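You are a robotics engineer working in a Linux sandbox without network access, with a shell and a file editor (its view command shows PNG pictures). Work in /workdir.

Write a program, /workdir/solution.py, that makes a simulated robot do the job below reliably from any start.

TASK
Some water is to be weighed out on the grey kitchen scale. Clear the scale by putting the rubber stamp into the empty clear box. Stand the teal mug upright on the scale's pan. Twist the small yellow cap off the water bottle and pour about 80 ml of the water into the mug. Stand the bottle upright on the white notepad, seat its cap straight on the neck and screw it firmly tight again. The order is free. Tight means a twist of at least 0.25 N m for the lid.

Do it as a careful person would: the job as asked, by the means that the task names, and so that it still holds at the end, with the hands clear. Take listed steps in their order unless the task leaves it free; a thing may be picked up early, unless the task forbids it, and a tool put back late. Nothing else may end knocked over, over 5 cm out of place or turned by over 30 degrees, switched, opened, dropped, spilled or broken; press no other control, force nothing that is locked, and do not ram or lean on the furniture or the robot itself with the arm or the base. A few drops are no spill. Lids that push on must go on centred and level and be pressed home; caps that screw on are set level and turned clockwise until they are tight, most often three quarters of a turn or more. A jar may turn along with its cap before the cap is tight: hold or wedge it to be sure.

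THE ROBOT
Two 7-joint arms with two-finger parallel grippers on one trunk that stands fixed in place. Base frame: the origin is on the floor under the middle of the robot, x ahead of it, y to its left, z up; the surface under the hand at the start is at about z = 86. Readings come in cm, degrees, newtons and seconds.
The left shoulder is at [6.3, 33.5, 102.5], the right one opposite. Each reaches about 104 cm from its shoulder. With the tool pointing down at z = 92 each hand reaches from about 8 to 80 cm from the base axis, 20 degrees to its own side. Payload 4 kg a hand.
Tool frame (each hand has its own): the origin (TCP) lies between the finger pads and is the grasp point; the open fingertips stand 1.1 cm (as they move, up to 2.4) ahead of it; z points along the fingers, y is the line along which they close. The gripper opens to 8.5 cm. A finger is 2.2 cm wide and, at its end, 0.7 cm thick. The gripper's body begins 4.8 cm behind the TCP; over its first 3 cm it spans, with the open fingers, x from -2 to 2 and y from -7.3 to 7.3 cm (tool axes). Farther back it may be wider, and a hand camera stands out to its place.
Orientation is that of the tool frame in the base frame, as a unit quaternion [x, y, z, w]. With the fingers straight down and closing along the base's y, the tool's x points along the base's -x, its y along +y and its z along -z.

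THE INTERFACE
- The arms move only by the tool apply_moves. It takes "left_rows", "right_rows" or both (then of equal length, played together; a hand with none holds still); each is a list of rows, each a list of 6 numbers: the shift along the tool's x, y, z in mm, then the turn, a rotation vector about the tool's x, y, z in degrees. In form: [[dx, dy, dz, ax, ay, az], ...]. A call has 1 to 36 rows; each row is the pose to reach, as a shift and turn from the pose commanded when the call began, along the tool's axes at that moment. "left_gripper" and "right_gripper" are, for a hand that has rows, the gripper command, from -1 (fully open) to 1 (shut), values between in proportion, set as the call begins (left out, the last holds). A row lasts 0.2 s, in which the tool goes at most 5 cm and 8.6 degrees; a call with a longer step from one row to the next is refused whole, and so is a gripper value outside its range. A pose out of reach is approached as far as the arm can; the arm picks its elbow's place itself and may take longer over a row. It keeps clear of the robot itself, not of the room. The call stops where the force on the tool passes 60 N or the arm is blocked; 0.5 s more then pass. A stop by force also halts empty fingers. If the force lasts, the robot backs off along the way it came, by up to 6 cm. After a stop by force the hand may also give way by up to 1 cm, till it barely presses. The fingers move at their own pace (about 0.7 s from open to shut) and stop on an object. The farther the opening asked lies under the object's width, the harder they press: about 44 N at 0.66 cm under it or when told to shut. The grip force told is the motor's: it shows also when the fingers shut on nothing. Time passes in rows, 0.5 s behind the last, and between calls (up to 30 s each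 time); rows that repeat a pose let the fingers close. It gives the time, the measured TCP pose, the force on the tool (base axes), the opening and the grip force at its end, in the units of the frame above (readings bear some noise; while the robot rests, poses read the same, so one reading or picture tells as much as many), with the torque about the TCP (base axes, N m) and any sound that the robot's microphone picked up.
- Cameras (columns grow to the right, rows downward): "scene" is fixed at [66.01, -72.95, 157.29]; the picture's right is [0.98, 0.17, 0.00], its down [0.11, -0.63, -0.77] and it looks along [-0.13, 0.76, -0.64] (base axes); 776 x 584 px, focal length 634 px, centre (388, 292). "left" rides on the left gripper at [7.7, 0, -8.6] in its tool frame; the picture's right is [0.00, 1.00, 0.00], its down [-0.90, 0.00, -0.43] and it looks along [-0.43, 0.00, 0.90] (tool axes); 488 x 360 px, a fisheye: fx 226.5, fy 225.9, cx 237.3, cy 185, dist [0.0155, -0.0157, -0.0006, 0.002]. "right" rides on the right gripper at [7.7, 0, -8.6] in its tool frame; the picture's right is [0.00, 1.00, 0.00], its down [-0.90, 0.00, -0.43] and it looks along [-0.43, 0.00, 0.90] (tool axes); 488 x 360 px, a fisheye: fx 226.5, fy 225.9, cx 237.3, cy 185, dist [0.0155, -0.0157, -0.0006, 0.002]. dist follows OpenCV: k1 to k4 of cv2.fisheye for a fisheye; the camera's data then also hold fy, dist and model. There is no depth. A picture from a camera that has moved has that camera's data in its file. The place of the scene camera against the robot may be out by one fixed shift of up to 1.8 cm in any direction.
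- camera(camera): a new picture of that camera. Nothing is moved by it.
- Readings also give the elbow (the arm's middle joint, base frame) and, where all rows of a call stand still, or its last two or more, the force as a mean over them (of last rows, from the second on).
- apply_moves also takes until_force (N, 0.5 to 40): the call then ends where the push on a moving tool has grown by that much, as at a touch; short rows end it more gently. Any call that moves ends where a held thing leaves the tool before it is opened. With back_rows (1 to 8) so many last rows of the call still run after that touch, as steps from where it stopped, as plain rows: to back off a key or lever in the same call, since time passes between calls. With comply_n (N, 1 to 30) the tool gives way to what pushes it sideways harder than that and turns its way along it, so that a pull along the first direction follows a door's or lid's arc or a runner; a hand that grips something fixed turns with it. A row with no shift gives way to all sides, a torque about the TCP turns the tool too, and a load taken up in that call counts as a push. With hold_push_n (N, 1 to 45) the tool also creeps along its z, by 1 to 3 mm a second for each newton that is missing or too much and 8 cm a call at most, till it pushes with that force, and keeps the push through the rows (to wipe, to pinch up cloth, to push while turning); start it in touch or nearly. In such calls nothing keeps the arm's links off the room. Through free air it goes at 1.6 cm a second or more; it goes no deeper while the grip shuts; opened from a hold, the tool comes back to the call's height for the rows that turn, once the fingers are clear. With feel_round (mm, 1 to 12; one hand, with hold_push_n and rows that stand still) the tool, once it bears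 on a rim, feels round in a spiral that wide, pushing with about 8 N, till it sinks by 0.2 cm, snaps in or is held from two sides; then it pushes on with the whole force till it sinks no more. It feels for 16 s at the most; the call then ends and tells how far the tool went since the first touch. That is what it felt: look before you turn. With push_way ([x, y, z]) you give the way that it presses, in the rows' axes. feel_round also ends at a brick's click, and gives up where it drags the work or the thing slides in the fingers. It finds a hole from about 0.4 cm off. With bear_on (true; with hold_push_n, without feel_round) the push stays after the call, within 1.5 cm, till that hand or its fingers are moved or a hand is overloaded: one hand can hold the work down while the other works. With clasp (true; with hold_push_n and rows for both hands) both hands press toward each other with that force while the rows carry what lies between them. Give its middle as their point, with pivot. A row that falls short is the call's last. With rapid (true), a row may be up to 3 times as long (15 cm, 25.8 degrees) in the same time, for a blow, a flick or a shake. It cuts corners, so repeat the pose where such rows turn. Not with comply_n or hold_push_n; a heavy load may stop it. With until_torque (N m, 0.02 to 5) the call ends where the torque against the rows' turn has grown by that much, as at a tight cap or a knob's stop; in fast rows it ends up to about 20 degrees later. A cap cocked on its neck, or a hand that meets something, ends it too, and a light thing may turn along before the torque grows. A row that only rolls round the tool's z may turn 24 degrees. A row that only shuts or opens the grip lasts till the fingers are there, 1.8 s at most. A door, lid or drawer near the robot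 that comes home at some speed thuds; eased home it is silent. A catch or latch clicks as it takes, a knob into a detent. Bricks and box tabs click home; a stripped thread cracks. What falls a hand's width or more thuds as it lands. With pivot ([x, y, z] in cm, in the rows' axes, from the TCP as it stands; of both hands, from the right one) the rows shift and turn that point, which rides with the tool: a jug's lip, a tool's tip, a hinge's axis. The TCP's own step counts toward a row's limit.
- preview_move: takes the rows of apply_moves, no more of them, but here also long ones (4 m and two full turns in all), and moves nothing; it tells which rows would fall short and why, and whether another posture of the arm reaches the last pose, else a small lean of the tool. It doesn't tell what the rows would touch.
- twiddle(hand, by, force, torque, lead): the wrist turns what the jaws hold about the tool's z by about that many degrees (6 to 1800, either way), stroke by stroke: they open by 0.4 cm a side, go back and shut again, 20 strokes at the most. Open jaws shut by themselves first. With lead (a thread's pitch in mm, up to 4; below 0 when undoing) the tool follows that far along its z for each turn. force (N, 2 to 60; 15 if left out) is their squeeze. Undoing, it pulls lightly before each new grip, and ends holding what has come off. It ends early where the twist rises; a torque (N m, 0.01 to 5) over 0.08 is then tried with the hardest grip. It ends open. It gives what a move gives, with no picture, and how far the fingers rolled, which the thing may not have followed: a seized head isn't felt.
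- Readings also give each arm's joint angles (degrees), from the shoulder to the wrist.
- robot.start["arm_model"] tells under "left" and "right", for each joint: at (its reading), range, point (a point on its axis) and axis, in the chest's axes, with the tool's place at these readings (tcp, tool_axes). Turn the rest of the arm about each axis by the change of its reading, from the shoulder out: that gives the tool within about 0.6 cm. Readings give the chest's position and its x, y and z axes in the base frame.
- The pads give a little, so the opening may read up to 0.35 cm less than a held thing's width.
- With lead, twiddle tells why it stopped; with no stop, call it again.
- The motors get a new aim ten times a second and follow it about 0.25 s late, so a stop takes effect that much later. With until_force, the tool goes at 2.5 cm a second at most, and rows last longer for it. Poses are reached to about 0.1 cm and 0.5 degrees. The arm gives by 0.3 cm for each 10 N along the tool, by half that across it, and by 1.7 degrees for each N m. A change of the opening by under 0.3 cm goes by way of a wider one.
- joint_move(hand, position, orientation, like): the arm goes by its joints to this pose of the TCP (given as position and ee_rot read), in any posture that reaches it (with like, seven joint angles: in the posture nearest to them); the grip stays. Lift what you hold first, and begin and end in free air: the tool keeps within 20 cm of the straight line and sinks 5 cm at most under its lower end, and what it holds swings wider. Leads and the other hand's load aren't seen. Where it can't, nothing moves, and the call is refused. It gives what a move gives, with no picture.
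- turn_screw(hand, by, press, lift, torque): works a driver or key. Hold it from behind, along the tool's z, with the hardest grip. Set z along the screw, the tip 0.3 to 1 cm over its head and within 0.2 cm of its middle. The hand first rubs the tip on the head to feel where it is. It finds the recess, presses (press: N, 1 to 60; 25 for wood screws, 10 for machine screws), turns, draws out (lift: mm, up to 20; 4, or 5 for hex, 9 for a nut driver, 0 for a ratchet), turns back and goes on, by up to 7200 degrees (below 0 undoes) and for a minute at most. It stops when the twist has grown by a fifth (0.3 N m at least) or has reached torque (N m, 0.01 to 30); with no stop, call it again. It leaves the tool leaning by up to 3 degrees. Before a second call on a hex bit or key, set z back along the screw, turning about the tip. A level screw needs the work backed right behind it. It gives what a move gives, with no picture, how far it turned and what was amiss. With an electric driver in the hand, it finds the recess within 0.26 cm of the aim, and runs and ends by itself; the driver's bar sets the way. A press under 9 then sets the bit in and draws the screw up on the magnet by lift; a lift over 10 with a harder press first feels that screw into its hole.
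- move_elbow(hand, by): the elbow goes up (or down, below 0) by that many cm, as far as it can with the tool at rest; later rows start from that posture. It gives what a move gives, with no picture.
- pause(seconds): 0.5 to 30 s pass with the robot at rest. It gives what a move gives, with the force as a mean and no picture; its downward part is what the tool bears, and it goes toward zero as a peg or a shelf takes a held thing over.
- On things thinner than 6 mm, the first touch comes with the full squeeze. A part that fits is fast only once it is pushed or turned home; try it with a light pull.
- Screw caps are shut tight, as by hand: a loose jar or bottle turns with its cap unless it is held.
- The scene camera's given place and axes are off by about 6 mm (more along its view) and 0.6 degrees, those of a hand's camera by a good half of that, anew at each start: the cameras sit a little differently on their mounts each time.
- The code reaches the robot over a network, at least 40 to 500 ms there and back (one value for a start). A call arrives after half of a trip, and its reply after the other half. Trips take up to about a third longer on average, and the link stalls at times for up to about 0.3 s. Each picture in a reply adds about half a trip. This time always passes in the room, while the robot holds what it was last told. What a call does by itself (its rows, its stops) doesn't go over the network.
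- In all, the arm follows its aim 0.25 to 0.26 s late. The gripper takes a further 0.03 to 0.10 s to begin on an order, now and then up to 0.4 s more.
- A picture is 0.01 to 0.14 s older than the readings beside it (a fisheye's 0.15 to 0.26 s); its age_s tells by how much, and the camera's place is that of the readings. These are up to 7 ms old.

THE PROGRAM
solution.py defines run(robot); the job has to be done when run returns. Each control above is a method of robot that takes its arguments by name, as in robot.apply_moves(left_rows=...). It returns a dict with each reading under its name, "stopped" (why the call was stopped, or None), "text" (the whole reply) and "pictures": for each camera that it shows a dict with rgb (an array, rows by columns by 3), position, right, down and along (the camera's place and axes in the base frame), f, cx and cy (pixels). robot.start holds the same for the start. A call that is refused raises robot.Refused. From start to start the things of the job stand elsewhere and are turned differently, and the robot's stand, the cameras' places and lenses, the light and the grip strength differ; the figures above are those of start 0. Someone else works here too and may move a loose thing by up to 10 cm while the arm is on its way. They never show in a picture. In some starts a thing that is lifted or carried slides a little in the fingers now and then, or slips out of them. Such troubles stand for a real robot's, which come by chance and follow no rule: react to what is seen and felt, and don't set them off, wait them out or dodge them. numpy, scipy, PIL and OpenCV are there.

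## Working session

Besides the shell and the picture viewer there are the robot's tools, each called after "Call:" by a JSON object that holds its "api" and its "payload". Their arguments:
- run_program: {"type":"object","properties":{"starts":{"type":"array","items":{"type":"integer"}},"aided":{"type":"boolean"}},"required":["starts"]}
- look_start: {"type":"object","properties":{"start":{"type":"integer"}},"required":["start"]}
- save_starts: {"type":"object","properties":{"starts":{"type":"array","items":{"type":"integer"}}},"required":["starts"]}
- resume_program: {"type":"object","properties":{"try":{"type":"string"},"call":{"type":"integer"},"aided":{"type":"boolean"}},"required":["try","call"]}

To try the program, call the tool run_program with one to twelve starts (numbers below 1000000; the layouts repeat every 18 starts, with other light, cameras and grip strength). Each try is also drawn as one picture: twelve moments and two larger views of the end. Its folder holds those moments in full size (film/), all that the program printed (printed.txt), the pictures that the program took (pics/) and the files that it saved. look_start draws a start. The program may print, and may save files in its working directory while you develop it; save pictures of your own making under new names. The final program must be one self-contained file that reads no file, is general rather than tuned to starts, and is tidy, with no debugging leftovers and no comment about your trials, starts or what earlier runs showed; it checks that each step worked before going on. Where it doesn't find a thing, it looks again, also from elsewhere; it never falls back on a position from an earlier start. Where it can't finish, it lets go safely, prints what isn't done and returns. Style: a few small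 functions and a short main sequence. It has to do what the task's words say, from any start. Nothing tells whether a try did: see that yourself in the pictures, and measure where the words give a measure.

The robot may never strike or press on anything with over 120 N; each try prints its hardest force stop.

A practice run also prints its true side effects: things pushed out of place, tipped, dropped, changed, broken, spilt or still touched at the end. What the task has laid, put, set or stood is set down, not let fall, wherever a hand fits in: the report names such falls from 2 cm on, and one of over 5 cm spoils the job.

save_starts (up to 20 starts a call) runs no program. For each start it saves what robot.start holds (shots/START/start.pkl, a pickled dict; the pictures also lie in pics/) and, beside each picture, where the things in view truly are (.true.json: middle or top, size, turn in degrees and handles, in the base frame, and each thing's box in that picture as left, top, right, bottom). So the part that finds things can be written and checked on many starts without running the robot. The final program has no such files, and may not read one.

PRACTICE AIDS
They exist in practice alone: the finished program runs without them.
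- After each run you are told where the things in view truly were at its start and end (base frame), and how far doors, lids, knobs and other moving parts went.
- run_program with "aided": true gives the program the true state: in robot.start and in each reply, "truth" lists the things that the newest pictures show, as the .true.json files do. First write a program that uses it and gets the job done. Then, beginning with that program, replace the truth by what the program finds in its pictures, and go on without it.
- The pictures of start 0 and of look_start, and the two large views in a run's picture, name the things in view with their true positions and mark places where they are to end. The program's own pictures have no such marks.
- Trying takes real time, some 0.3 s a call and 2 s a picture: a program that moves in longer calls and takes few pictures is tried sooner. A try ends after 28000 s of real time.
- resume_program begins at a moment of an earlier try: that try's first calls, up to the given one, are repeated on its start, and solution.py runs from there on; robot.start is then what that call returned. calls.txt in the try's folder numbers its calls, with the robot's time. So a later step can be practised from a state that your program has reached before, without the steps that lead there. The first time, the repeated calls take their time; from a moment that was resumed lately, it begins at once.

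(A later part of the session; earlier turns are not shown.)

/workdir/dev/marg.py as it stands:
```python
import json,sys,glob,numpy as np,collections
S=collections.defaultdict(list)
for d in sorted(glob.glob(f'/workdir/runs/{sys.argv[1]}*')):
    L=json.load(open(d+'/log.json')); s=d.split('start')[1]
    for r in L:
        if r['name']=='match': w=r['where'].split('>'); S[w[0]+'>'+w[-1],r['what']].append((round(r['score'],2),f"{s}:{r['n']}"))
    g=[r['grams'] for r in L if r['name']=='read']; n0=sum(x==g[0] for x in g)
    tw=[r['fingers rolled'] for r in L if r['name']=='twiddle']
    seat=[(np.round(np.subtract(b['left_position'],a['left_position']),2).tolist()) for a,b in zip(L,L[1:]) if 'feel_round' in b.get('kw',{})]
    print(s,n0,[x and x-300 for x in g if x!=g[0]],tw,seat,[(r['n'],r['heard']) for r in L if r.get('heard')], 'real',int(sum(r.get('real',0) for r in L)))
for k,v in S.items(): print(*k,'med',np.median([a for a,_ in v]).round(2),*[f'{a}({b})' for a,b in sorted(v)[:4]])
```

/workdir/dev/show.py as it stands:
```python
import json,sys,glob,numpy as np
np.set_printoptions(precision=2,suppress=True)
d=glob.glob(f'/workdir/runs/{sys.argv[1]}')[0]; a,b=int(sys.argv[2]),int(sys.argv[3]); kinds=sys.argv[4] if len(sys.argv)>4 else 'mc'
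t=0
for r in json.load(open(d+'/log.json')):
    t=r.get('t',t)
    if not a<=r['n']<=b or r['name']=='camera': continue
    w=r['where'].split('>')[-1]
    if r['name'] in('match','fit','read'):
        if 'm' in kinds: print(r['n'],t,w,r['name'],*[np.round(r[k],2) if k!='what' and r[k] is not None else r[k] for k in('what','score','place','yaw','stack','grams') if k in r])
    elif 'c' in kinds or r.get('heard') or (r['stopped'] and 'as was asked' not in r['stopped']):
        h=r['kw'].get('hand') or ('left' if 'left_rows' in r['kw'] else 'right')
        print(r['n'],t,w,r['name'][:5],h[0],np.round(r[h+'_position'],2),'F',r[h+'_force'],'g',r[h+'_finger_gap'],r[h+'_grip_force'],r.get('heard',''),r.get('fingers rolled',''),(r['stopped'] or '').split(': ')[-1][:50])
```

Call:
{"api": "run_program", "payload": {"starts": [119,121,133,127,128,129,134,138,141,142,143,148]}}

```text
start 119: the program ran to its end; ended at 382 s after 240 calls; force stops 0; side effects: none; picture: runs/014_start119/film.png
truly, at the start (base frame, cm): rubber stamp middle [61.9, 4.9, 91.7], turned 96.0 degrees; plastic box middle [80.4, -13.9, 89.3], turned -34.0 degrees; mug middle [30.3, 30.2, 90.7], turned -147.0 degrees; kitchen scale pan top [55.8, 6.0, 87.8], turned -90.0 degrees; water bottle middle [39.9, -34.3, 96.6], turned 9.0 degrees; notepad middle [37.4, -17.2, 86.4], turned 74.0 degrees; lid middle [39.9, -34.3, 107.0], turned 9.0 degrees; kitchen scale tare button middle [45.4, 0.5, 87.9], slid to -0.0 (shut 0.0, open 0.2); ink pad middle [59.0, 64.0, 86.6], turned -94.0 degrees
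truly, at the end (base frame, cm): rubber stamp middle [80.7, -13.5, 90.3], turned 91.0 degrees; plastic box middle [80.4, -13.9, 89.3], turned -34.0 degrees; mug middle [55.0, 7.5, 92.5], turned 147.0 degrees; kitchen scale pan top [55.8, 6.0, 87.8], turned -90.0 degrees; water bottle middle [38.0, -16.9, 97.4], turned 16.0 degrees; notepad middle [37.4, -17.2, 86.4], turned 74.0 degrees; lid middle [38.0, -16.9, 107.8], turned -169.0 degrees
truly, parts that move: kitchen scale tare button slides from 0 (shut) to 2 (open) mm: -0 at the start, -0 to -0 on the way, -0 at the end; print key slides from 0 (shut) to 2 (open) mm: -0 at the start, -0 to -0 on the way, -0 at the end; spray trigger turns from 0 (shut) to 17 (open) degrees: -0 at the start, -0 to -0 on the way, -0 at the end; label printer switch turns from -10 (shut) to 10 (open) degrees: -10 at the start, -10 to -10 on the way, -10 at the end
poured 77 g
cap turned by 274 degrees: the twist at the wrist rose to the torque asked for
Done.

start 121: the program ran to its end; ended at 478 s after 245 calls; force stops 0; side effects: none; picture: runs/014_start121/film.png
truly, at the start (base frame, cm): rubber stamp middle [61.9, -1.2, 91.7], turned -105.0 degrees; plastic box middle [73.6, -26.6, 89.3], turned -60.0 degrees; mug middle [43.1, 40.5, 90.7], turned -127.0 degrees; kitchen scale pan top [55.8, 1.0, 87.8], turned -90.0 degrees; water bottle middle [44.7, -34.5, 96.6], turned -154.0 degrees; notepad middle [46.9, -18.8, 86.4], turned 105.0 degrees; lid middle [44.7, -34.5, 107.0], turned -154.0 degrees; kitchen scale tare button middle [45.4, -4.5, 87.9], slid to -0.0 (shut 0.0, open 0.2); kitchen scale middle [54.0, 1.0, 86.9], turned -90.0 degrees
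truly, at the end (base frame, cm): rubber stamp middle [73.0, -25.4, 90.3], turned -115.0 degrees; plastic box middle [73.6, -26.6, 89.3], turned -60.0 degrees; mug middle [55.1, 3.1, 92.5], turned 134.0 degrees; kitchen scale pan top [55.8, 1.0, 87.8], turned -90.0 degrees; water bottle middle [46.8, -17.7, 97.4], turned -153.0 degrees; notepad middle [46.9, -18.8, 86.4], turned 105.0 degrees; lid middle [46.8, -17.7, 107.8], turned 31.0 degrees; kitchen scale tare button middle [45.4, -4.5, 87.9], slid to -0.0 (shut 0.0, open 0.2)
truly, parts that move: kitchen scale tare button slides from 0 (shut) to 2 (open) mm: -0 at the start, -0 to -0 on the way, -0 at the end; print key slides from 0 (shut) to 2 (open) mm: -0 at the start, -0 to -0 on the way, -0 at the end; spray trigger turns from 0 (shut) to 17 (open) degrees: -0 at the start, -0 to -0 on the way, -0 at the end; stapler arm turns from 0 (shut) to 9 (open) degrees: -0 at the start, -0 to -0 on the way, -0 at the end; label printer switch turns from -10 (shut) to 10 (open) degrees: -10 at the start, -10 to -10 on the way, -10 at the end
poured 80 g
cap turned by 273 degrees: the twist at the wrist rose to the torque asked for
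Done.

start 133: the program ran to its end; ended at 367 s after 242 calls; force stops 0; side effects: none; picture: runs/014_start133/film.png
truly, at the start (base frame, cm): rubber stamp middle [66.3, -1.8, 91.7], turned -17.0 degrees; plastic box middle [78.6, -7.6, 89.3], turned -1.0 degrees; mug middle [68.8, 17.3, 90.7], turned -88.0 degrees; kitchen scale pan top [60.8, 1.0, 87.8], turned -90.0 degrees; water bottle middle [53.0, -40.5, 96.6], turned 119.0 degrees; notepad middle [46.2, -21.5, 86.4], turned -56.0 degrees; lid middle [53.0, -40.5, 107.0], turned 119.0 degrees; ink pad middle [64.0, 59.0, 86.6], turned -94.0 degrees; kitchen scale tare button middle [50.4, -4.5, 87.9], slid to -0.0 (shut 0.0, open 0.2); stapler arm middle [65.2, 78.0, 90.1], turned to -0.0 degrees (shut 0.0, open 9.0); stapler middle [65.0, 78.0, 87.6], turned -15.0 degrees
truly, at the end (base frame, cm): rubber stamp middle [78.6, -7.5, 90.3], turned -18.0 degrees; plastic box middle [78.6, -7.6, 89.3], turned -1.0 degrees; mug middle [61.3, -0.5, 92.5], turned -82.0 degrees; kitchen scale pan top [60.8, 1.0, 87.8], turned -90.0 degrees; water bottle middle [46.0, -21.2, 97.4], turned 136.0 degrees; notepad middle [46.2, -21.5, 86.4], turned -56.0 degrees; lid middle [46.0, -21.2, 107.8], turned -44.0 degrees; kitchen scale tare button middle [50.4, -4.5, 87.9], slid to -0.0 (shut 0.0, open 0.2)
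truly, parts that move: kitchen scale tare button slides from 0 (shut) to 2 (open) mm: -0 at the start, -0 to -0 on the way, -0 at the end; stapler arm turns from 0 (shut) to 9 (open) degrees: -0 at the start, -0 to -0 on the way, -0 at the end; top drawer cabinet drawer slides from 0 (shut) to 395 (open) mm: 0 at the start, 0 to 0 on the way, 0 at the end; print key slides from 0 (shut) to 2 (open) mm: -0 at the start, -0 to -0 on the way, -0 at the end; spray trigger turns from 0 (shut) to 17 (open) degrees: -0 at the start, -0 to -0 on the way, -0 at the end; label printer switch turns from -10 (shut) to 10 (open) degrees: -10 at the start, -10 to -10 on the way, -10 at the end; label printer lid turns from 0 (shut) to 105 (open) degrees: -0 at the start, -0 to -0 on the way, -0 at the end
pour the water: the load slipped in the right hand
poured 74 g
cap turned by 264 degrees: the twist at the wrist rose to the torque asked for
Done.

start 127: the program ran to its end; ended at 424 s after 228 calls; force stops 0; side effects: none; picture: runs/014_start127/film.png
truly, at the start (base frame, cm): rubber stamp middle [62.3, 2.9, 91.7], turned -13.0 degrees; plastic box middle [75.1, -14.7, 89.3], turned -101.0 degrees; mug middle [50.0, 22.9, 90.7], turned 63.0 degrees; kitchen scale pan top [60.8, 6.0, 87.8], turned -90.0 degrees; water bottle middle [39.6, -34.1, 96.6], turned 167.0 degrees; notepad middle [50.1, -15.9, 86.4], turned 170.0 degrees; lid middle [39.6, -34.1, 107.0], turned 167.0 degrees; kitchen scale tare button middle [50.4, 0.5, 87.9], slid to -0.0 (shut 0.0, open 0.2); kitchen scale middle [59.0, 6.0, 86.9], turned -90.0 degrees
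truly, at the end (base frame, cm): rubber stamp middle [74.7, -13.9, 90.3], turned -19.0 degrees; plastic box middle [75.1, -14.7, 89.3], turned -101.0 degrees; mug middle [61.0, 7.5, 92.5], turned 56.0 degrees; kitchen scale pan top [60.8, 6.0, 87.8], turned -90.0 degrees; water bottle middle [50.8, -15.4, 97.4], turned 164.0 degrees; notepad middle [50.1, -15.9, 86.4], turned 170.0 degrees; lid middle [50.8, -15.4, 107.8], turned -15.0 degrees
truly, parts that move: kitchen scale tare button slides from 0 (shut) to 2 (open) mm: -0 at the start, -0 to -0 on the way, -0 at the end; spray trigger turns from 0 (shut) to 17 (open) degrees: -0 at the start, -0 to -0 on the way, -0 at the end; top drawer cabinet drawer slides from 0 (shut) to 395 (open) mm: 0 at the start, 0 to 0 on the way, 0 at the end
poured 78 g
cap turned by 273 degrees: the twist at the wrist rose to the torque asked for
Done.

start 128: the program ran to its end; ended at 434 s after 248 calls; force stops 0; side effects: none; picture: runs/014_start128/film.png
truly, at the start (base frame, cm): rubber stamp middle [64.9, 1.3, 91.7], turned -158.0 degrees; plastic box middle [93.5, -2.7, 89.3], turned -128.0 degrees; mug middle [44.5, 42.7, 90.7], turned 83.0 degrees; kitchen scale pan top [60.8, 6.0, 87.8], turned -90.0 degrees; water bottle middle [48.6, -34.1, 96.6], turned 157.0 degrees; notepad middle [68.2, -19.5, 86.4], turned -138.0 degrees; lid middle [48.6, -34.1, 107.0], turned 157.0 degrees; kitchen scale tare button middle [50.4, 0.5, 87.9], slid to -0.0 (shut 0.0, open 0.2); kitchen scale middle [59.0, 6.0, 86.9], turned -90.0 degrees
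truly, at the end (base frame, cm): rubber stamp middle [93.8, -2.2, 90.3], turned -152.0 degrees; plastic box middle [93.5, -2.7, 89.3], turned -128.0 degrees; mug middle [61.8, 7.4, 92.5], turned 51.0 degrees; kitchen scale pan top [60.8, 6.0, 87.8], turned -90.0 degrees; water bottle middle [68.4, -19.0, 97.4], turned 147.0 degrees; notepad middle [68.2, -19.5, 86.4], turned -138.0 degrees; lid middle [68.4, -19.0, 107.8], turned -38.0 degrees
truly, parts that move: kitchen scale tare button slides from 0 (shut) to 2 (open) mm: -0 at the start, -0 to -0 on the way, -0 at the end; print key slides from 0 (shut) to 2 (open) mm: -0 at the start, -0 to -0 on the way, -0 at the end; spray trigger turns from 0 (shut) to 17 (open) degrees: -0 at the start, -0 to -0 on the way, -0 at the end; label printer lid turns from 0 (shut) to 105 (open) degrees: -0 at the start, -0 to -0 on the way, -0 at the end; label printer switch turns from -10 (shut) to 10 (open) degrees: -10 at the start, -10 to -10 on the way, -10 at the end; top drawer cabinet drawer slides from 0 (shut) to 395 (open) mm: 0 at the start, 0 to 0 on the way, 0 at the end
poured 80 g
cap turned by 264 degrees: the twist at the wrist rose to the torque asked for
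Done.

start 129: the program ran to its end; ended at 382 s after 249 calls; force stops 0; side effects: none; picture: runs/014_start129/film.png
truly, at the start (base frame, cm): rubber stamp middle [67.8, 3.4, 91.7], turned 122.0 degrees; plastic box middle [94.4, 0.9, 89.3], turned -70.0 degrees; mug middle [48.7, 45.4, 90.7], turned -116.0 degrees; kitchen scale pan top [60.8, 6.0, 87.8], turned -90.0 degrees; water bottle middle [54.5, -38.8, 96.6], turned -128.0 degrees; notepad middle [67.8, -17.6, 86.4], turned 85.0 degrees; lid middle [54.5, -38.8, 107.0], turned -128.0 degrees; kitchen scale tare button middle [50.4, 0.5, 87.9], slid to -0.0 (shut 0.0, open 0.2); kitchen scale middle [59.0, 6.0, 86.9], turned -90.0 degrees
truly, at the end (base frame, cm): rubber stamp middle [95.3, 0.8, 90.3], turned 130.0 degrees; plastic box middle [94.4, 0.9, 89.3], turned -70.0 degrees; mug middle [60.2, 7.6, 92.5], turned 140.0 degrees; kitchen scale pan top [60.8, 6.0, 87.8], turned -90.0 degrees; water bottle middle [68.4, -17.5, 97.4], turned -131.0 degrees; notepad middle [67.8, -17.6, 86.4], turned 85.0 degrees; lid middle [68.4, -17.5, 107.8], turned 49.0 degrees
truly, parts that move: kitchen scale tare button slides from 0 (shut) to 2 (open) mm: -0 at the start, -0 to -0 on the way, -0 at the end; print key slides from 0 (shut) to 2 (open) mm: -0 at the start, -0 to -0 on the way, -0 at the end; spray trigger turns from 0 (shut) to 17 (open) degrees: -0 at the start, -0 to -0 on the way, -0 at the end; label printer switch turns from -10 (shut) to 10 (open) degrees: -10 at the start, -10 to -10 on the way, -10 at the end; label printer lid turns from 0 (shut) to 105 (open) degrees: -0 at the start, -0 to -0 on the way, -0 at the end; stapler arm turns from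 0 (shut) to 9 (open) degrees: -0 at the start, -0 to -0 on the way, -0 at the end; top drawer cabinet drawer slides from 0 (shut) to 395 (open) mm: 0 at the start, 0 to 0 on the way, 0 at the end
poured 82 g
cap turned by 264 degrees: the twist at the wrist rose to the torque asked for
Done.

start 134: the program ran to its end; ended at 497 s after 253 calls; force stops 0; side effects: none; picture: runs/014_start134/film.png
truly, at the start (base frame, cm): rubber stamp middle [48.6, 6.9, 91.7], turned 2.0 degrees; plastic box middle [77.7, -8.5, 89.3], turned -19.0 degrees; mug middle [53.6, 34.6, 90.7], turned -34.0 degrees; kitchen scale pan top [55.8, 1.0, 87.8], turned -90.0 degrees; water bottle middle [68.3, -29.0, 96.6], turned 7.0 degrees; notepad middle [43.8, -18.2, 86.4], turned 85.0 degrees; lid middle [68.3, -29.0, 107.0], turned 7.0 degrees; kitchen scale tare button middle [45.4, -4.5, 87.9], slid to -0.0 (shut 0.0, open 0.2); kitchen scale middle [54.0, 1.0, 86.9], turned -90.0 degrees
truly, at the end (base frame, cm): rubber stamp middle [78.1, -8.7, 90.3], turned 4.0 degrees; plastic box middle [77.7, -8.5, 89.3], turned -19.0 degrees; mug middle [56.8, -0.7, 92.5], turned -67.0 degrees; kitchen scale pan top [55.8, 1.0, 87.8], turned -90.0 degrees; water bottle middle [44.0, -17.7, 97.4], turned 45.0 degrees; notepad middle [43.8, -18.2, 86.4], turned 85.0 degrees; lid middle [44.0, -17.7, 107.8], turned -141.0 degrees; kitchen scale tare button middle [45.4, -4.5, 87.9], slid to -0.0 (shut 0.0, open 0.2)
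truly, parts that move: kitchen scale tare button slides from 0 (shut) to 2 (open) mm: -0 at the start, -0 to -0 on the way, -0 at the end; print key slides from 0 (shut) to 2 (open) mm: -0 at the start, -0 to -0 on the way, -0 at the end; spray trigger turns from 0 (shut) to 17 (open) degrees: -0 at the start, -0 to -0 on the way, -0 at the end; label printer switch turns from -10 (shut) to 10 (open) degrees: -10 at the start, -10 to -10 on the way, -10 at the end; stapler arm turns from 0 (shut) to 9 (open) degrees: -0 at the start, -0 to -0 on the way, -0 at the end; label printer lid turns from 0 (shut) to 105 (open) degrees: -0 at the start, -0 to -0 on the way, -0 at the end; top drawer cabinet drawer slides from 0 (shut) to 395 (open) mm: 0 at the start, 0 to 0 on the way, 0 at the end
fetch the bottle: the load slipped in the right hand
fetch the bottle: the load slipped in the right hand
poured 82 g
cap turned by 249 degrees: the twist at the wrist rose to the torque asked for
Done.

start 138: the program ran to its end; ended at 350 s after 236 calls; force stops 0; side effects: none; picture: runs/014_start138/film.png
truly, at the start (base frame, cm): rubber stamp middle [65.4, 17.1, 91.7], turned 42.0 degrees; plastic box middle [88.7, -1.8, 89.3], turned -82.0 degrees; mug middle [56.1, 36.4, 90.7], turned 160.0 degrees; kitchen scale pan top [60.8, 11.0, 87.8], turned -90.0 degrees; water bottle middle [54.8, -28.3, 96.6], turned -52.0 degrees; notepad middle [61.2, -8.8, 86.4], turned 104.0 degrees; lid middle [54.8, -28.3, 107.0], turned -52.0 degrees; kitchen scale tare button middle [50.4, 5.5, 87.9], slid to -0.0 (shut 0.0, open 0.2); kitchen scale middle [59.0, 11.0, 86.9], turned -90.0 degrees
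truly, at the end (base frame, cm): rubber stamp middle [88.9, -1.9, 90.3], turned 34.0 degrees; plastic box middle [88.7, -1.8, 89.3], turned -82.0 degrees; mug middle [60.5, 12.1, 92.5], turned 124.0 degrees; kitchen scale pan top [60.8, 11.0, 87.8], turned -90.0 degrees; water bottle middle [62.2, -7.2, 97.4], turned -47.0 degrees; notepad middle [61.2, -8.8, 86.4], turned 104.0 degrees; lid middle [62.2, -7.2, 107.8], turned 133.0 degrees
truly, parts that move: kitchen scale tare button slides from 0 (shut) to 2 (open) mm: -0 at the start, -0 to -0 on the way, -0 at the end; print key slides from 0 (shut) to 2 (open) mm: -0 at the start, -0 to -0 on the way, -0 at the end; label printer switch turns from -10 (shut) to 10 (open) degrees: -10 at the start, -10 to -10 on the way, -10 at the end; spray trigger turns from 0 (shut) to 17 (open) degrees: -0 at the start, -0 to -0 on the way, -0 at the end
poured 76 g
cap turned by 250 degrees: the twist at the wrist rose to the torque asked for
Done.

start 141: the program ran to its end; ended at 413 s after 243 calls; force stops 0; side effects: none; picture: runs/014_start141/film.png
truly, at the start (base frame, cm): rubber stamp middle [58.1, -0.1, 91.7], turned 149.0 degrees; plastic box middle [89.3, -6.7, 89.3], turned 156.0 degrees; mug middle [73.1, 21.8, 90.7], turned 85.0 degrees; kitchen scale pan top [60.8, 1.0, 87.8], turned -90.0 degrees; water bottle middle [76.0, -34.7, 96.6], turned 176.0 degrees; notepad middle [59.2, -27.8, 86.4], turned -176.0 degrees; kitchen scale tare button middle [50.4, -4.5, 87.9], slid to -0.0 (shut 0.0, open 0.2); kitchen scale middle [59.0, 1.0, 86.9], turned -90.0 degrees; lid middle [76.0, -34.7, 107.0], turned 176.0 degrees
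truly, at the end (base frame, cm): rubber stamp middle [88.8, -6.8, 90.3], turned 156.0 degrees; plastic box middle [89.3, -6.7, 89.3], turned 156.0 degrees; mug middle [61.7, 2.5, 92.5], turned 57.0 degrees; kitchen scale pan top [60.8, 1.0, 87.8], turned -90.0 degrees; water bottle middle [59.2, -27.3, 97.4], turned -143.0 degrees; notepad middle [59.2, -27.8, 86.4], turned -176.0 degrees; lid middle [59.2, -27.3, 107.8], turned 33.0 degrees; kitchen scale tare button middle [50.4, -4.5, 87.9], slid to -0.0 (shut 0.0, open 0.2)
truly, parts that move: kitchen scale tare button slides from 0 (shut) to 2 (open) mm: -0 at the start, -0 to -0 on the way, -0 at the end; print key slides from 0 (shut) to 2 (open) mm: -0 at the start, -0 to -0 on the way, -0 at the end; spray trigger turns from 0 (shut) to 17 (open) degrees: -0 at the start, -0 to -0 on the way, -0 at the end; label printer lid turns from 0 (shut) to 105 (open) degrees: -0 at the start, -0 to -0 on the way, -0 at the end; label printer switch turns from -10 (shut) to 10 (open) degrees: -10 at the start, -10 to -10 on the way, -10 at the end; top drawer cabinet drawer slides from 0 (shut) to 395 (open) mm: 0 at the start, 0 to 0 on the way, 0 at the end
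poured 80 g
cap turned by 260 degrees: the twist at the wrist rose to the torque asked for
Done.

start 142: the program ran to its end; ended at 439 s after 249 calls; force stops 0; side effects: none; picture: runs/014_start142/film.png
truly, at the start (base frame, cm): rubber stamp middle [59.6, 6.7, 91.7], turned 62.0 degrees; plastic box middle [88.5, -5.3, 89.3], turned -138.0 degrees; mug middle [38.4, 45.4, 90.7], turned -3.0 degrees; kitchen scale pan top [55.8, 6.0, 87.8], turned -90.0 degrees; water bottle middle [72.0, -18.3, 96.6], turned 77.0 degrees; notepad middle [47.3, -19.8, 86.4], turned 44.0 degrees; kitchen scale tare button middle [45.4, 0.5, 87.9], slid to -0.0 (shut 0.0, open 0.2); lid middle [72.0, -18.3, 107.0], turned 77.0 degrees; kitchen scale middle [54.0, 6.0, 86.9], turned -90.0 degrees
truly, at the end (base frame, cm): rubber stamp middle [88.5, -4.8, 90.3], turned 63.0 degrees; plastic box middle [88.5, -5.3, 89.3], turned -138.0 degrees; mug middle [56.9, 5.3, 92.5], turned -54.0 degrees; kitchen scale pan top [55.8, 6.0, 87.8], turned -90.0 degrees; water bottle middle [47.1, -20.0, 97.4], turned 105.0 degrees; notepad middle [47.3, -19.8, 86.4], turned 44.0 degrees; lid middle [47.1, -20.0, 107.8], turned -81.0 degrees
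truly, parts that move: kitchen scale tare button slides from 0 (shut) to 2 (open) mm: -0 at the start, -0 to -0 on the way, -0 at the end; print key slides from 0 (shut) to 2 (open) mm: -0 at the start, -0 to -0 on the way, -0 at the end; label printer switch turns from -10 (shut) to 10 (open) degrees: -10 at the start, -10 to -10 on the way, -10 at the end; spray trigger turns from 0 (shut) to 17 (open) degrees: -0 at the start, -0 to -0 on the way, -0 at the end; stapler arm turns from 0 (shut) to 9 (open) degrees: -0 at the start, -0 to -0 on the way, -0 at the end; top drawer cabinet drawer slides from 0 (shut) to 395 (open) mm: 0 at the start, 0 to 0 on the way, 0 at the end
poured 81 g
cap turned by 274 degrees: the twist at the wrist rose to the torque asked for
Done.

start 143: the program ran to its end; ended at 397 s after 244 calls; force stops 0; side effects: none; picture: runs/014_start143/film.png
truly, at the start (base frame, cm): rubber stamp middle [63.4, 10.4, 91.7], turned 147.0 degrees; plastic box middle [90.2, -2.2, 89.3], turned -59.0 degrees; mug middle [53.0, 47.4, 90.7], turned -41.0 degrees; kitchen scale pan top [60.8, 6.0, 87.8], turned -90.0 degrees; water bottle middle [73.6, -12.7, 96.6], turned -100.0 degrees; notepad middle [51.3, -29.4, 86.4], turned 1.0 degrees; kitchen scale tare button middle [50.4, 0.5, 87.9], slid to -0.0 (shut 0.0, open 0.2); lid middle [73.6, -12.7, 107.0], turned -100.0 degrees; kitchen scale middle [59.0, 6.0, 86.9], turned -90.0 degrees
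truly, at the end (base frame, cm): rubber stamp middle [90.9, -2.8, 90.3], turned 146.0 degrees; plastic box middle [90.2, -2.2, 89.3], turned -59.0 degrees; mug middle [61.1, 4.3, 92.5], turned -97.0 degrees; kitchen scale pan top [60.8, 6.0, 87.8], turned -90.0 degrees; water bottle middle [51.6, -29.8, 97.4], turned -75.0 degrees; notepad middle [51.3, -29.4, 86.4], turned 1.0 degrees; lid middle [51.6, -29.8, 107.8], turned 99.0 degrees
truly, parts that move: kitchen scale tare button slides from 0 (shut) to 2 (open) mm: -0 at the start, -0 to -0 on the way, -0 at the end; print key slides from 0 (shut) to 2 (open) mm: -0 at the start, -0 to -0 on the way, -0 at the end; label printer switch turns from -10 (shut) to 10 (open) degrees: -10 at the start, -10 to -10 on the way, -10 at the end; spray trigger turns from 0 (shut) to 17 (open) degrees: -0 at the start, -0 to -0 on the way, -0 at the end; label printer lid turns from 0 (shut) to 105 (open) degrees: -0 at the start, -0 to -0 on the way, -0 at the end; stapler arm turns from 0 (shut) to 9 (open) degrees: -0 at the start, -0 to -0 on the way, -0 at the end; top drawer cabinet drawer slides from 0 (shut) to 395 (open) mm: 0 at the start, 0 to 0 on the way, 0 at the end
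poured 76 g
cap turned by 249 degrees: the twist at the wrist rose to the torque asked for
Done.

start 148: the program ran to its end; ended at 553 s after 285 calls; force stops 0; side effects: none; picture: runs/014_start148/film.png
truly, at the start (base frame, cm): rubber stamp middle [54.5, 3.7, 91.7], turned 135.0 degrees; plastic box middle [86.7, -6.5, 89.3], turned -137.0 degrees; mug middle [54.9, 16.4, 90.7], turned -161.0 degrees; kitchen scale pan top [60.8, 1.0, 87.8], turned -90.0 degrees; water bottle middle [77.1, -32.4, 96.6], turned -175.0 degrees; notepad middle [45.3, -36.6, 86.4], turned 144.0 degrees; kitchen scale tare button middle [50.4, -4.5, 87.9], slid to -0.0 (shut 0.0, open 0.2); kitchen scale middle [59.0, 1.0, 86.9], turned -90.0 degrees; lid middle [77.1, -32.4, 107.0], turned -175.0 degrees
truly, at the end (base frame, cm): rubber stamp middle [86.5, -6.5, 90.3], turned 141.0 degrees; plastic box middle [86.7, -6.5, 89.3], turned -137.0 degrees; mug middle [59.7, 2.7, 92.5], turned 134.0 degrees; kitchen scale pan top [60.8, 1.0, 87.8], turned -90.0 degrees; water bottle middle [46.0, -36.5, 97.4], turned -136.0 degrees; notepad middle [45.3, -36.6, 86.4], turned 144.0 degrees; lid middle [46.0, -36.5, 107.8], turned 43.0 degrees
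truly, parts that move: kitchen scale tare button slides from 0 (shut) to 2 (open) mm: -0 at the start, -0 to -0 on the way, -0 at the end; print key slides from 0 (shut) to 2 (open) mm: -0 at the start, -0 to -0 on the way, -0 at the end; spray trigger turns from 0 (shut) to 17 (open) degrees: -0 at the start, -0 to -0 on the way, -0 at the end; label printer switch turns from -10 (shut) to 10 (open) degrees: -10 at the start, -10 to -10 on the way, -10 at the end; label printer lid turns from 0 (shut) to 105 (open) degrees: -0 at the start, -0 to -0 on the way, -0 at the end; top drawer cabinet drawer slides from 0 (shut) to 395 (open) mm: 0 at the start, 0 to 0 on the way, 0 at the end
poured 73 g
pour the water: there is too little water in the mug
poured 80 g
cap turned by 264 degrees: the twist at the wrist rose to the torque asked for
Done.
```

```bash
cd /workdir/dev; cp main.py main_014.py; python3 marg.py 014 | cut -c1-118 | grep -v -E "bare|med (1\.[5-9]|[2-9]).* 1\.[2-9][0-9]?\(.*1\..*1\..*1\."; python3 show.py 014_start134 76 92 c | cut -c1-100
```

```text
119 11 [1, 13, 28, 38, 47, 54, 61, 66, 70, 74, 76, 77, 78, 80, 77] [-300.0, 274.0] [] [] real 1223
121 11 [1, 13, 25, 37, 46, 58, 67, 64, 64, 69, 75, 77, 77, 78, 79, 80] [-300.0, 273.0] [] [] real 1338
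127 11 [7, 19, 31, 40, 52, 60, 62, 67, 71, 70, 72, 77, 78] [-300.0, 273.0] [[-0.29, -0.31, -0.65]] [] real 1265
128 11 [1, 13, 27, 39, 49, 56, 62, 68, 72, 71, 71, 73, 74, 77, 79, 80] [-300.0, 264.0] [[0.35, -0.12, -0.65]] [] real 
129 11 [1, 14, 24, 35, 46, 55, 63, 68, 74, 70, 71, 72, 76, 78, 79, 82] [-300.0, 264.0] [[0.19, 0.35, -0.64]] [] real 1
133 11 [1, 11, 25, 35, 46, 55, 60, 62, 68, 76, 74] [-290.0, 264.0] [] [] real 1075
134 12 [12, 25, 36, 45, 54, 62, 67, 64, 67, 69, 75, 82, 82] [-300.0, 249.0] [[0.13, -0.19, -0.58]] [] real 1329
138 12 [4, 16, 32, 44, 50, 58, 64, 71, 75, 77, 78, 80, 76] [-300.0, 250.0] [[0.1, -0.44, -0.68]] [] real 1113
141 12 [7, 21, 33, 44, 53, 60, 65, 71, 74, 76, 76, 73, 75, 78, 80] [-290.0, 260.0] [[-0.15, -0.43, -0.63]] [] real 126
142 11 [7, 19, 31, 42, 52, 60, 66, 72, 73, 74, 71, 72, 78, 81] [-300.0, 274.0] [[-0.14, -0.32, -0.65]] [] real 1299
143 11 [1, 14, 23, 37, 48, 57, 64, 69, 70, 71, 72, 74, 77, 79, 76] [-300.0, 249.0] [] [] real 1230
148 11 [8, 19, 32, 45, 54, 56, 60, 69, 76, 73, 73, 73, 73, 73, 73, 73, 73, 73, 73, 73, 73, 73, 74, 75, 77, 78, 79, 80]
stamp_into_box>survey scale med 1.51 0.96(121:3) 1.21(119:3) 1.27(121:5) 1.28(142:3)
stamp_into_box>survey box med 1.39 0.54(142:5) 0.55(128:5) 0.67(121:5) 0.89(142:3)
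stamp_into_box>survey stamp med 1.42 1.21(127:3) 1.26(128:3) 1.35(121:3) 1.39(138:3)
stamp_into_box>track box med 1.08 0.77(143:18) 0.78(119:17) 1.04(138:18) 1.06(129:17)
mug_onto_scale>survey scale med 1.58 1.11(121:27) 1.27(134:26) 1.28(142:30) 1.29(119:25)
mug_onto_scale>mug_onto_scale mug med 0.0 0.0(119:26) 0.0(121:28) 0.0(127:26) 0.0(128:30)
mug_onto_scale>survey mug med 1.44 0.67(142:33) 1.05(129:28) 1.15(128:32) 1.22(121:30)
mug_onto_scale>confirm mug med 1.69 0.55(143:37) 0.58(134:37) 0.63(121:38) 0.65(143:35)
mug_onto_scale>pinch_mug handle med 3.06 2.62(121:34) 2.65(133:31) 2.74(127:32) 2.82(134:33)
mug_onto_scale>track scale med 1.31 1.07(138:49) 1.19(141:49) 1.21(128:56) 1.23(119:53)
mug_onto_scale>confirm scale med 1.5 1.05(121:63) 1.31(142:68) 1.33(127:52) 1.38(133:52)
fetch_bottle>survey bottle med 3.06 0.48(121:70) 1.13(142:75) 1.34(128:69) 1.63(143:68)
fetch_bottle>survey notepad med 2.36 1.95(148:60) 1.99(121:70) 2.19(138:62) 2.19(141:62)
fetch_bottle>confirm bottle med 3.07 2.62(141:64) 2.76(148:62) 2.93(121:74) 3.02(127:61)
pour>survey scale med 1.48 1.03(134:137) 1.08(121:125) 1.17(142:130) 1.28(119:120)
pour>mug_onto_scale mug med 1.54 1.05(143:123) 1.11(129:125) 1.13(119:121) 1.35(134:138)
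pour>confirm scale med 1.56 1.04(121:128) 1.34(127:116) 1.36(142:133) 1.44(133:117)
bottle_onto_notepad>track notepad med 0.96 0.69(142:242) 0.72(133:235) 0.76(119:231) 0.83(121:238)
bottle_onto_notepad>survey bottle med 2.94 0.36(148:283) 1.18(119:238) 1.76(128:248) 2.62(133:242)
bottle_onto_notepad>survey notepad med 1.44 0.89(119:238) 1.22(121:245) 1.27(119:240) 1.38(134:253)
76 142.8 hold_bottle apply r [ 68.36 -28.59  99.54] F [0.2, 0.2, -0.3] g 8.52 0.0   
77 143.9 hold_bottle apply r [ 68.36 -28.59  99.54] F [-0.5, 0.2, 0.4] g 8.52 0.1   
79 145.7 hold_bottle apply r [ 68.25 -28.92  96.43] F [0.6, -0.2, -0.8] g 8.52 0.1   
80 147.8 shut_on apply r [ 68.26 -28.91  96.45] F [0.5, -0.2, -0.2] g 5.96 48.8   
81 149.1 carry apply r [ 68.15 -28.9   98.99] F [0.7, 0.0, -4.8] g 5.96 49.0   
82 151.0 carry apply r [ 65.93 -26.74  99.15] F [0.7, -0.7, 1.8] g 5.96 49.3   
83 152.6 free apply l [ 50.04  36.02 127.97] F [0.4, -1.5, -0.3] g 5.8 0.1   
84 158.7 fetch_bottle joint l [ 29.06  10.72 122.05] F [-0.3, 0.1, -0.3] g 5.8 0.1   
86 165.6 fetch_bottle joint l [ 49.93  36.05 128.  ] F [-0.5, 0.0, -0.1] g 5.8 0.0   
87 167.5 carry apply r [ 65.89 -26.8  101.57] F [0.6, -1.7, 3.7] g 5.23 48.8   
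88 169.0 free apply l [ 50.03  36.01 128.  ] F [-0.2, 0.3, -0.6] g 8.39 0.1   
89 175.2 fetch_bottle joint l [ 29.13  10.75 122.01] F [0.4, -0.1, 0.7] g 8.39 0.1   
91 182.1 fetch_bottle joint l [ 50.03  36.01 128.02] F [0.6, 0.3, -0.1] g 8.39 0.0   
92 183.6 hold_bottle apply r [ 65.87 -26.78 101.58] F [0.7, -0.6, 1.9] g 5.23 48.1   the force on th
```

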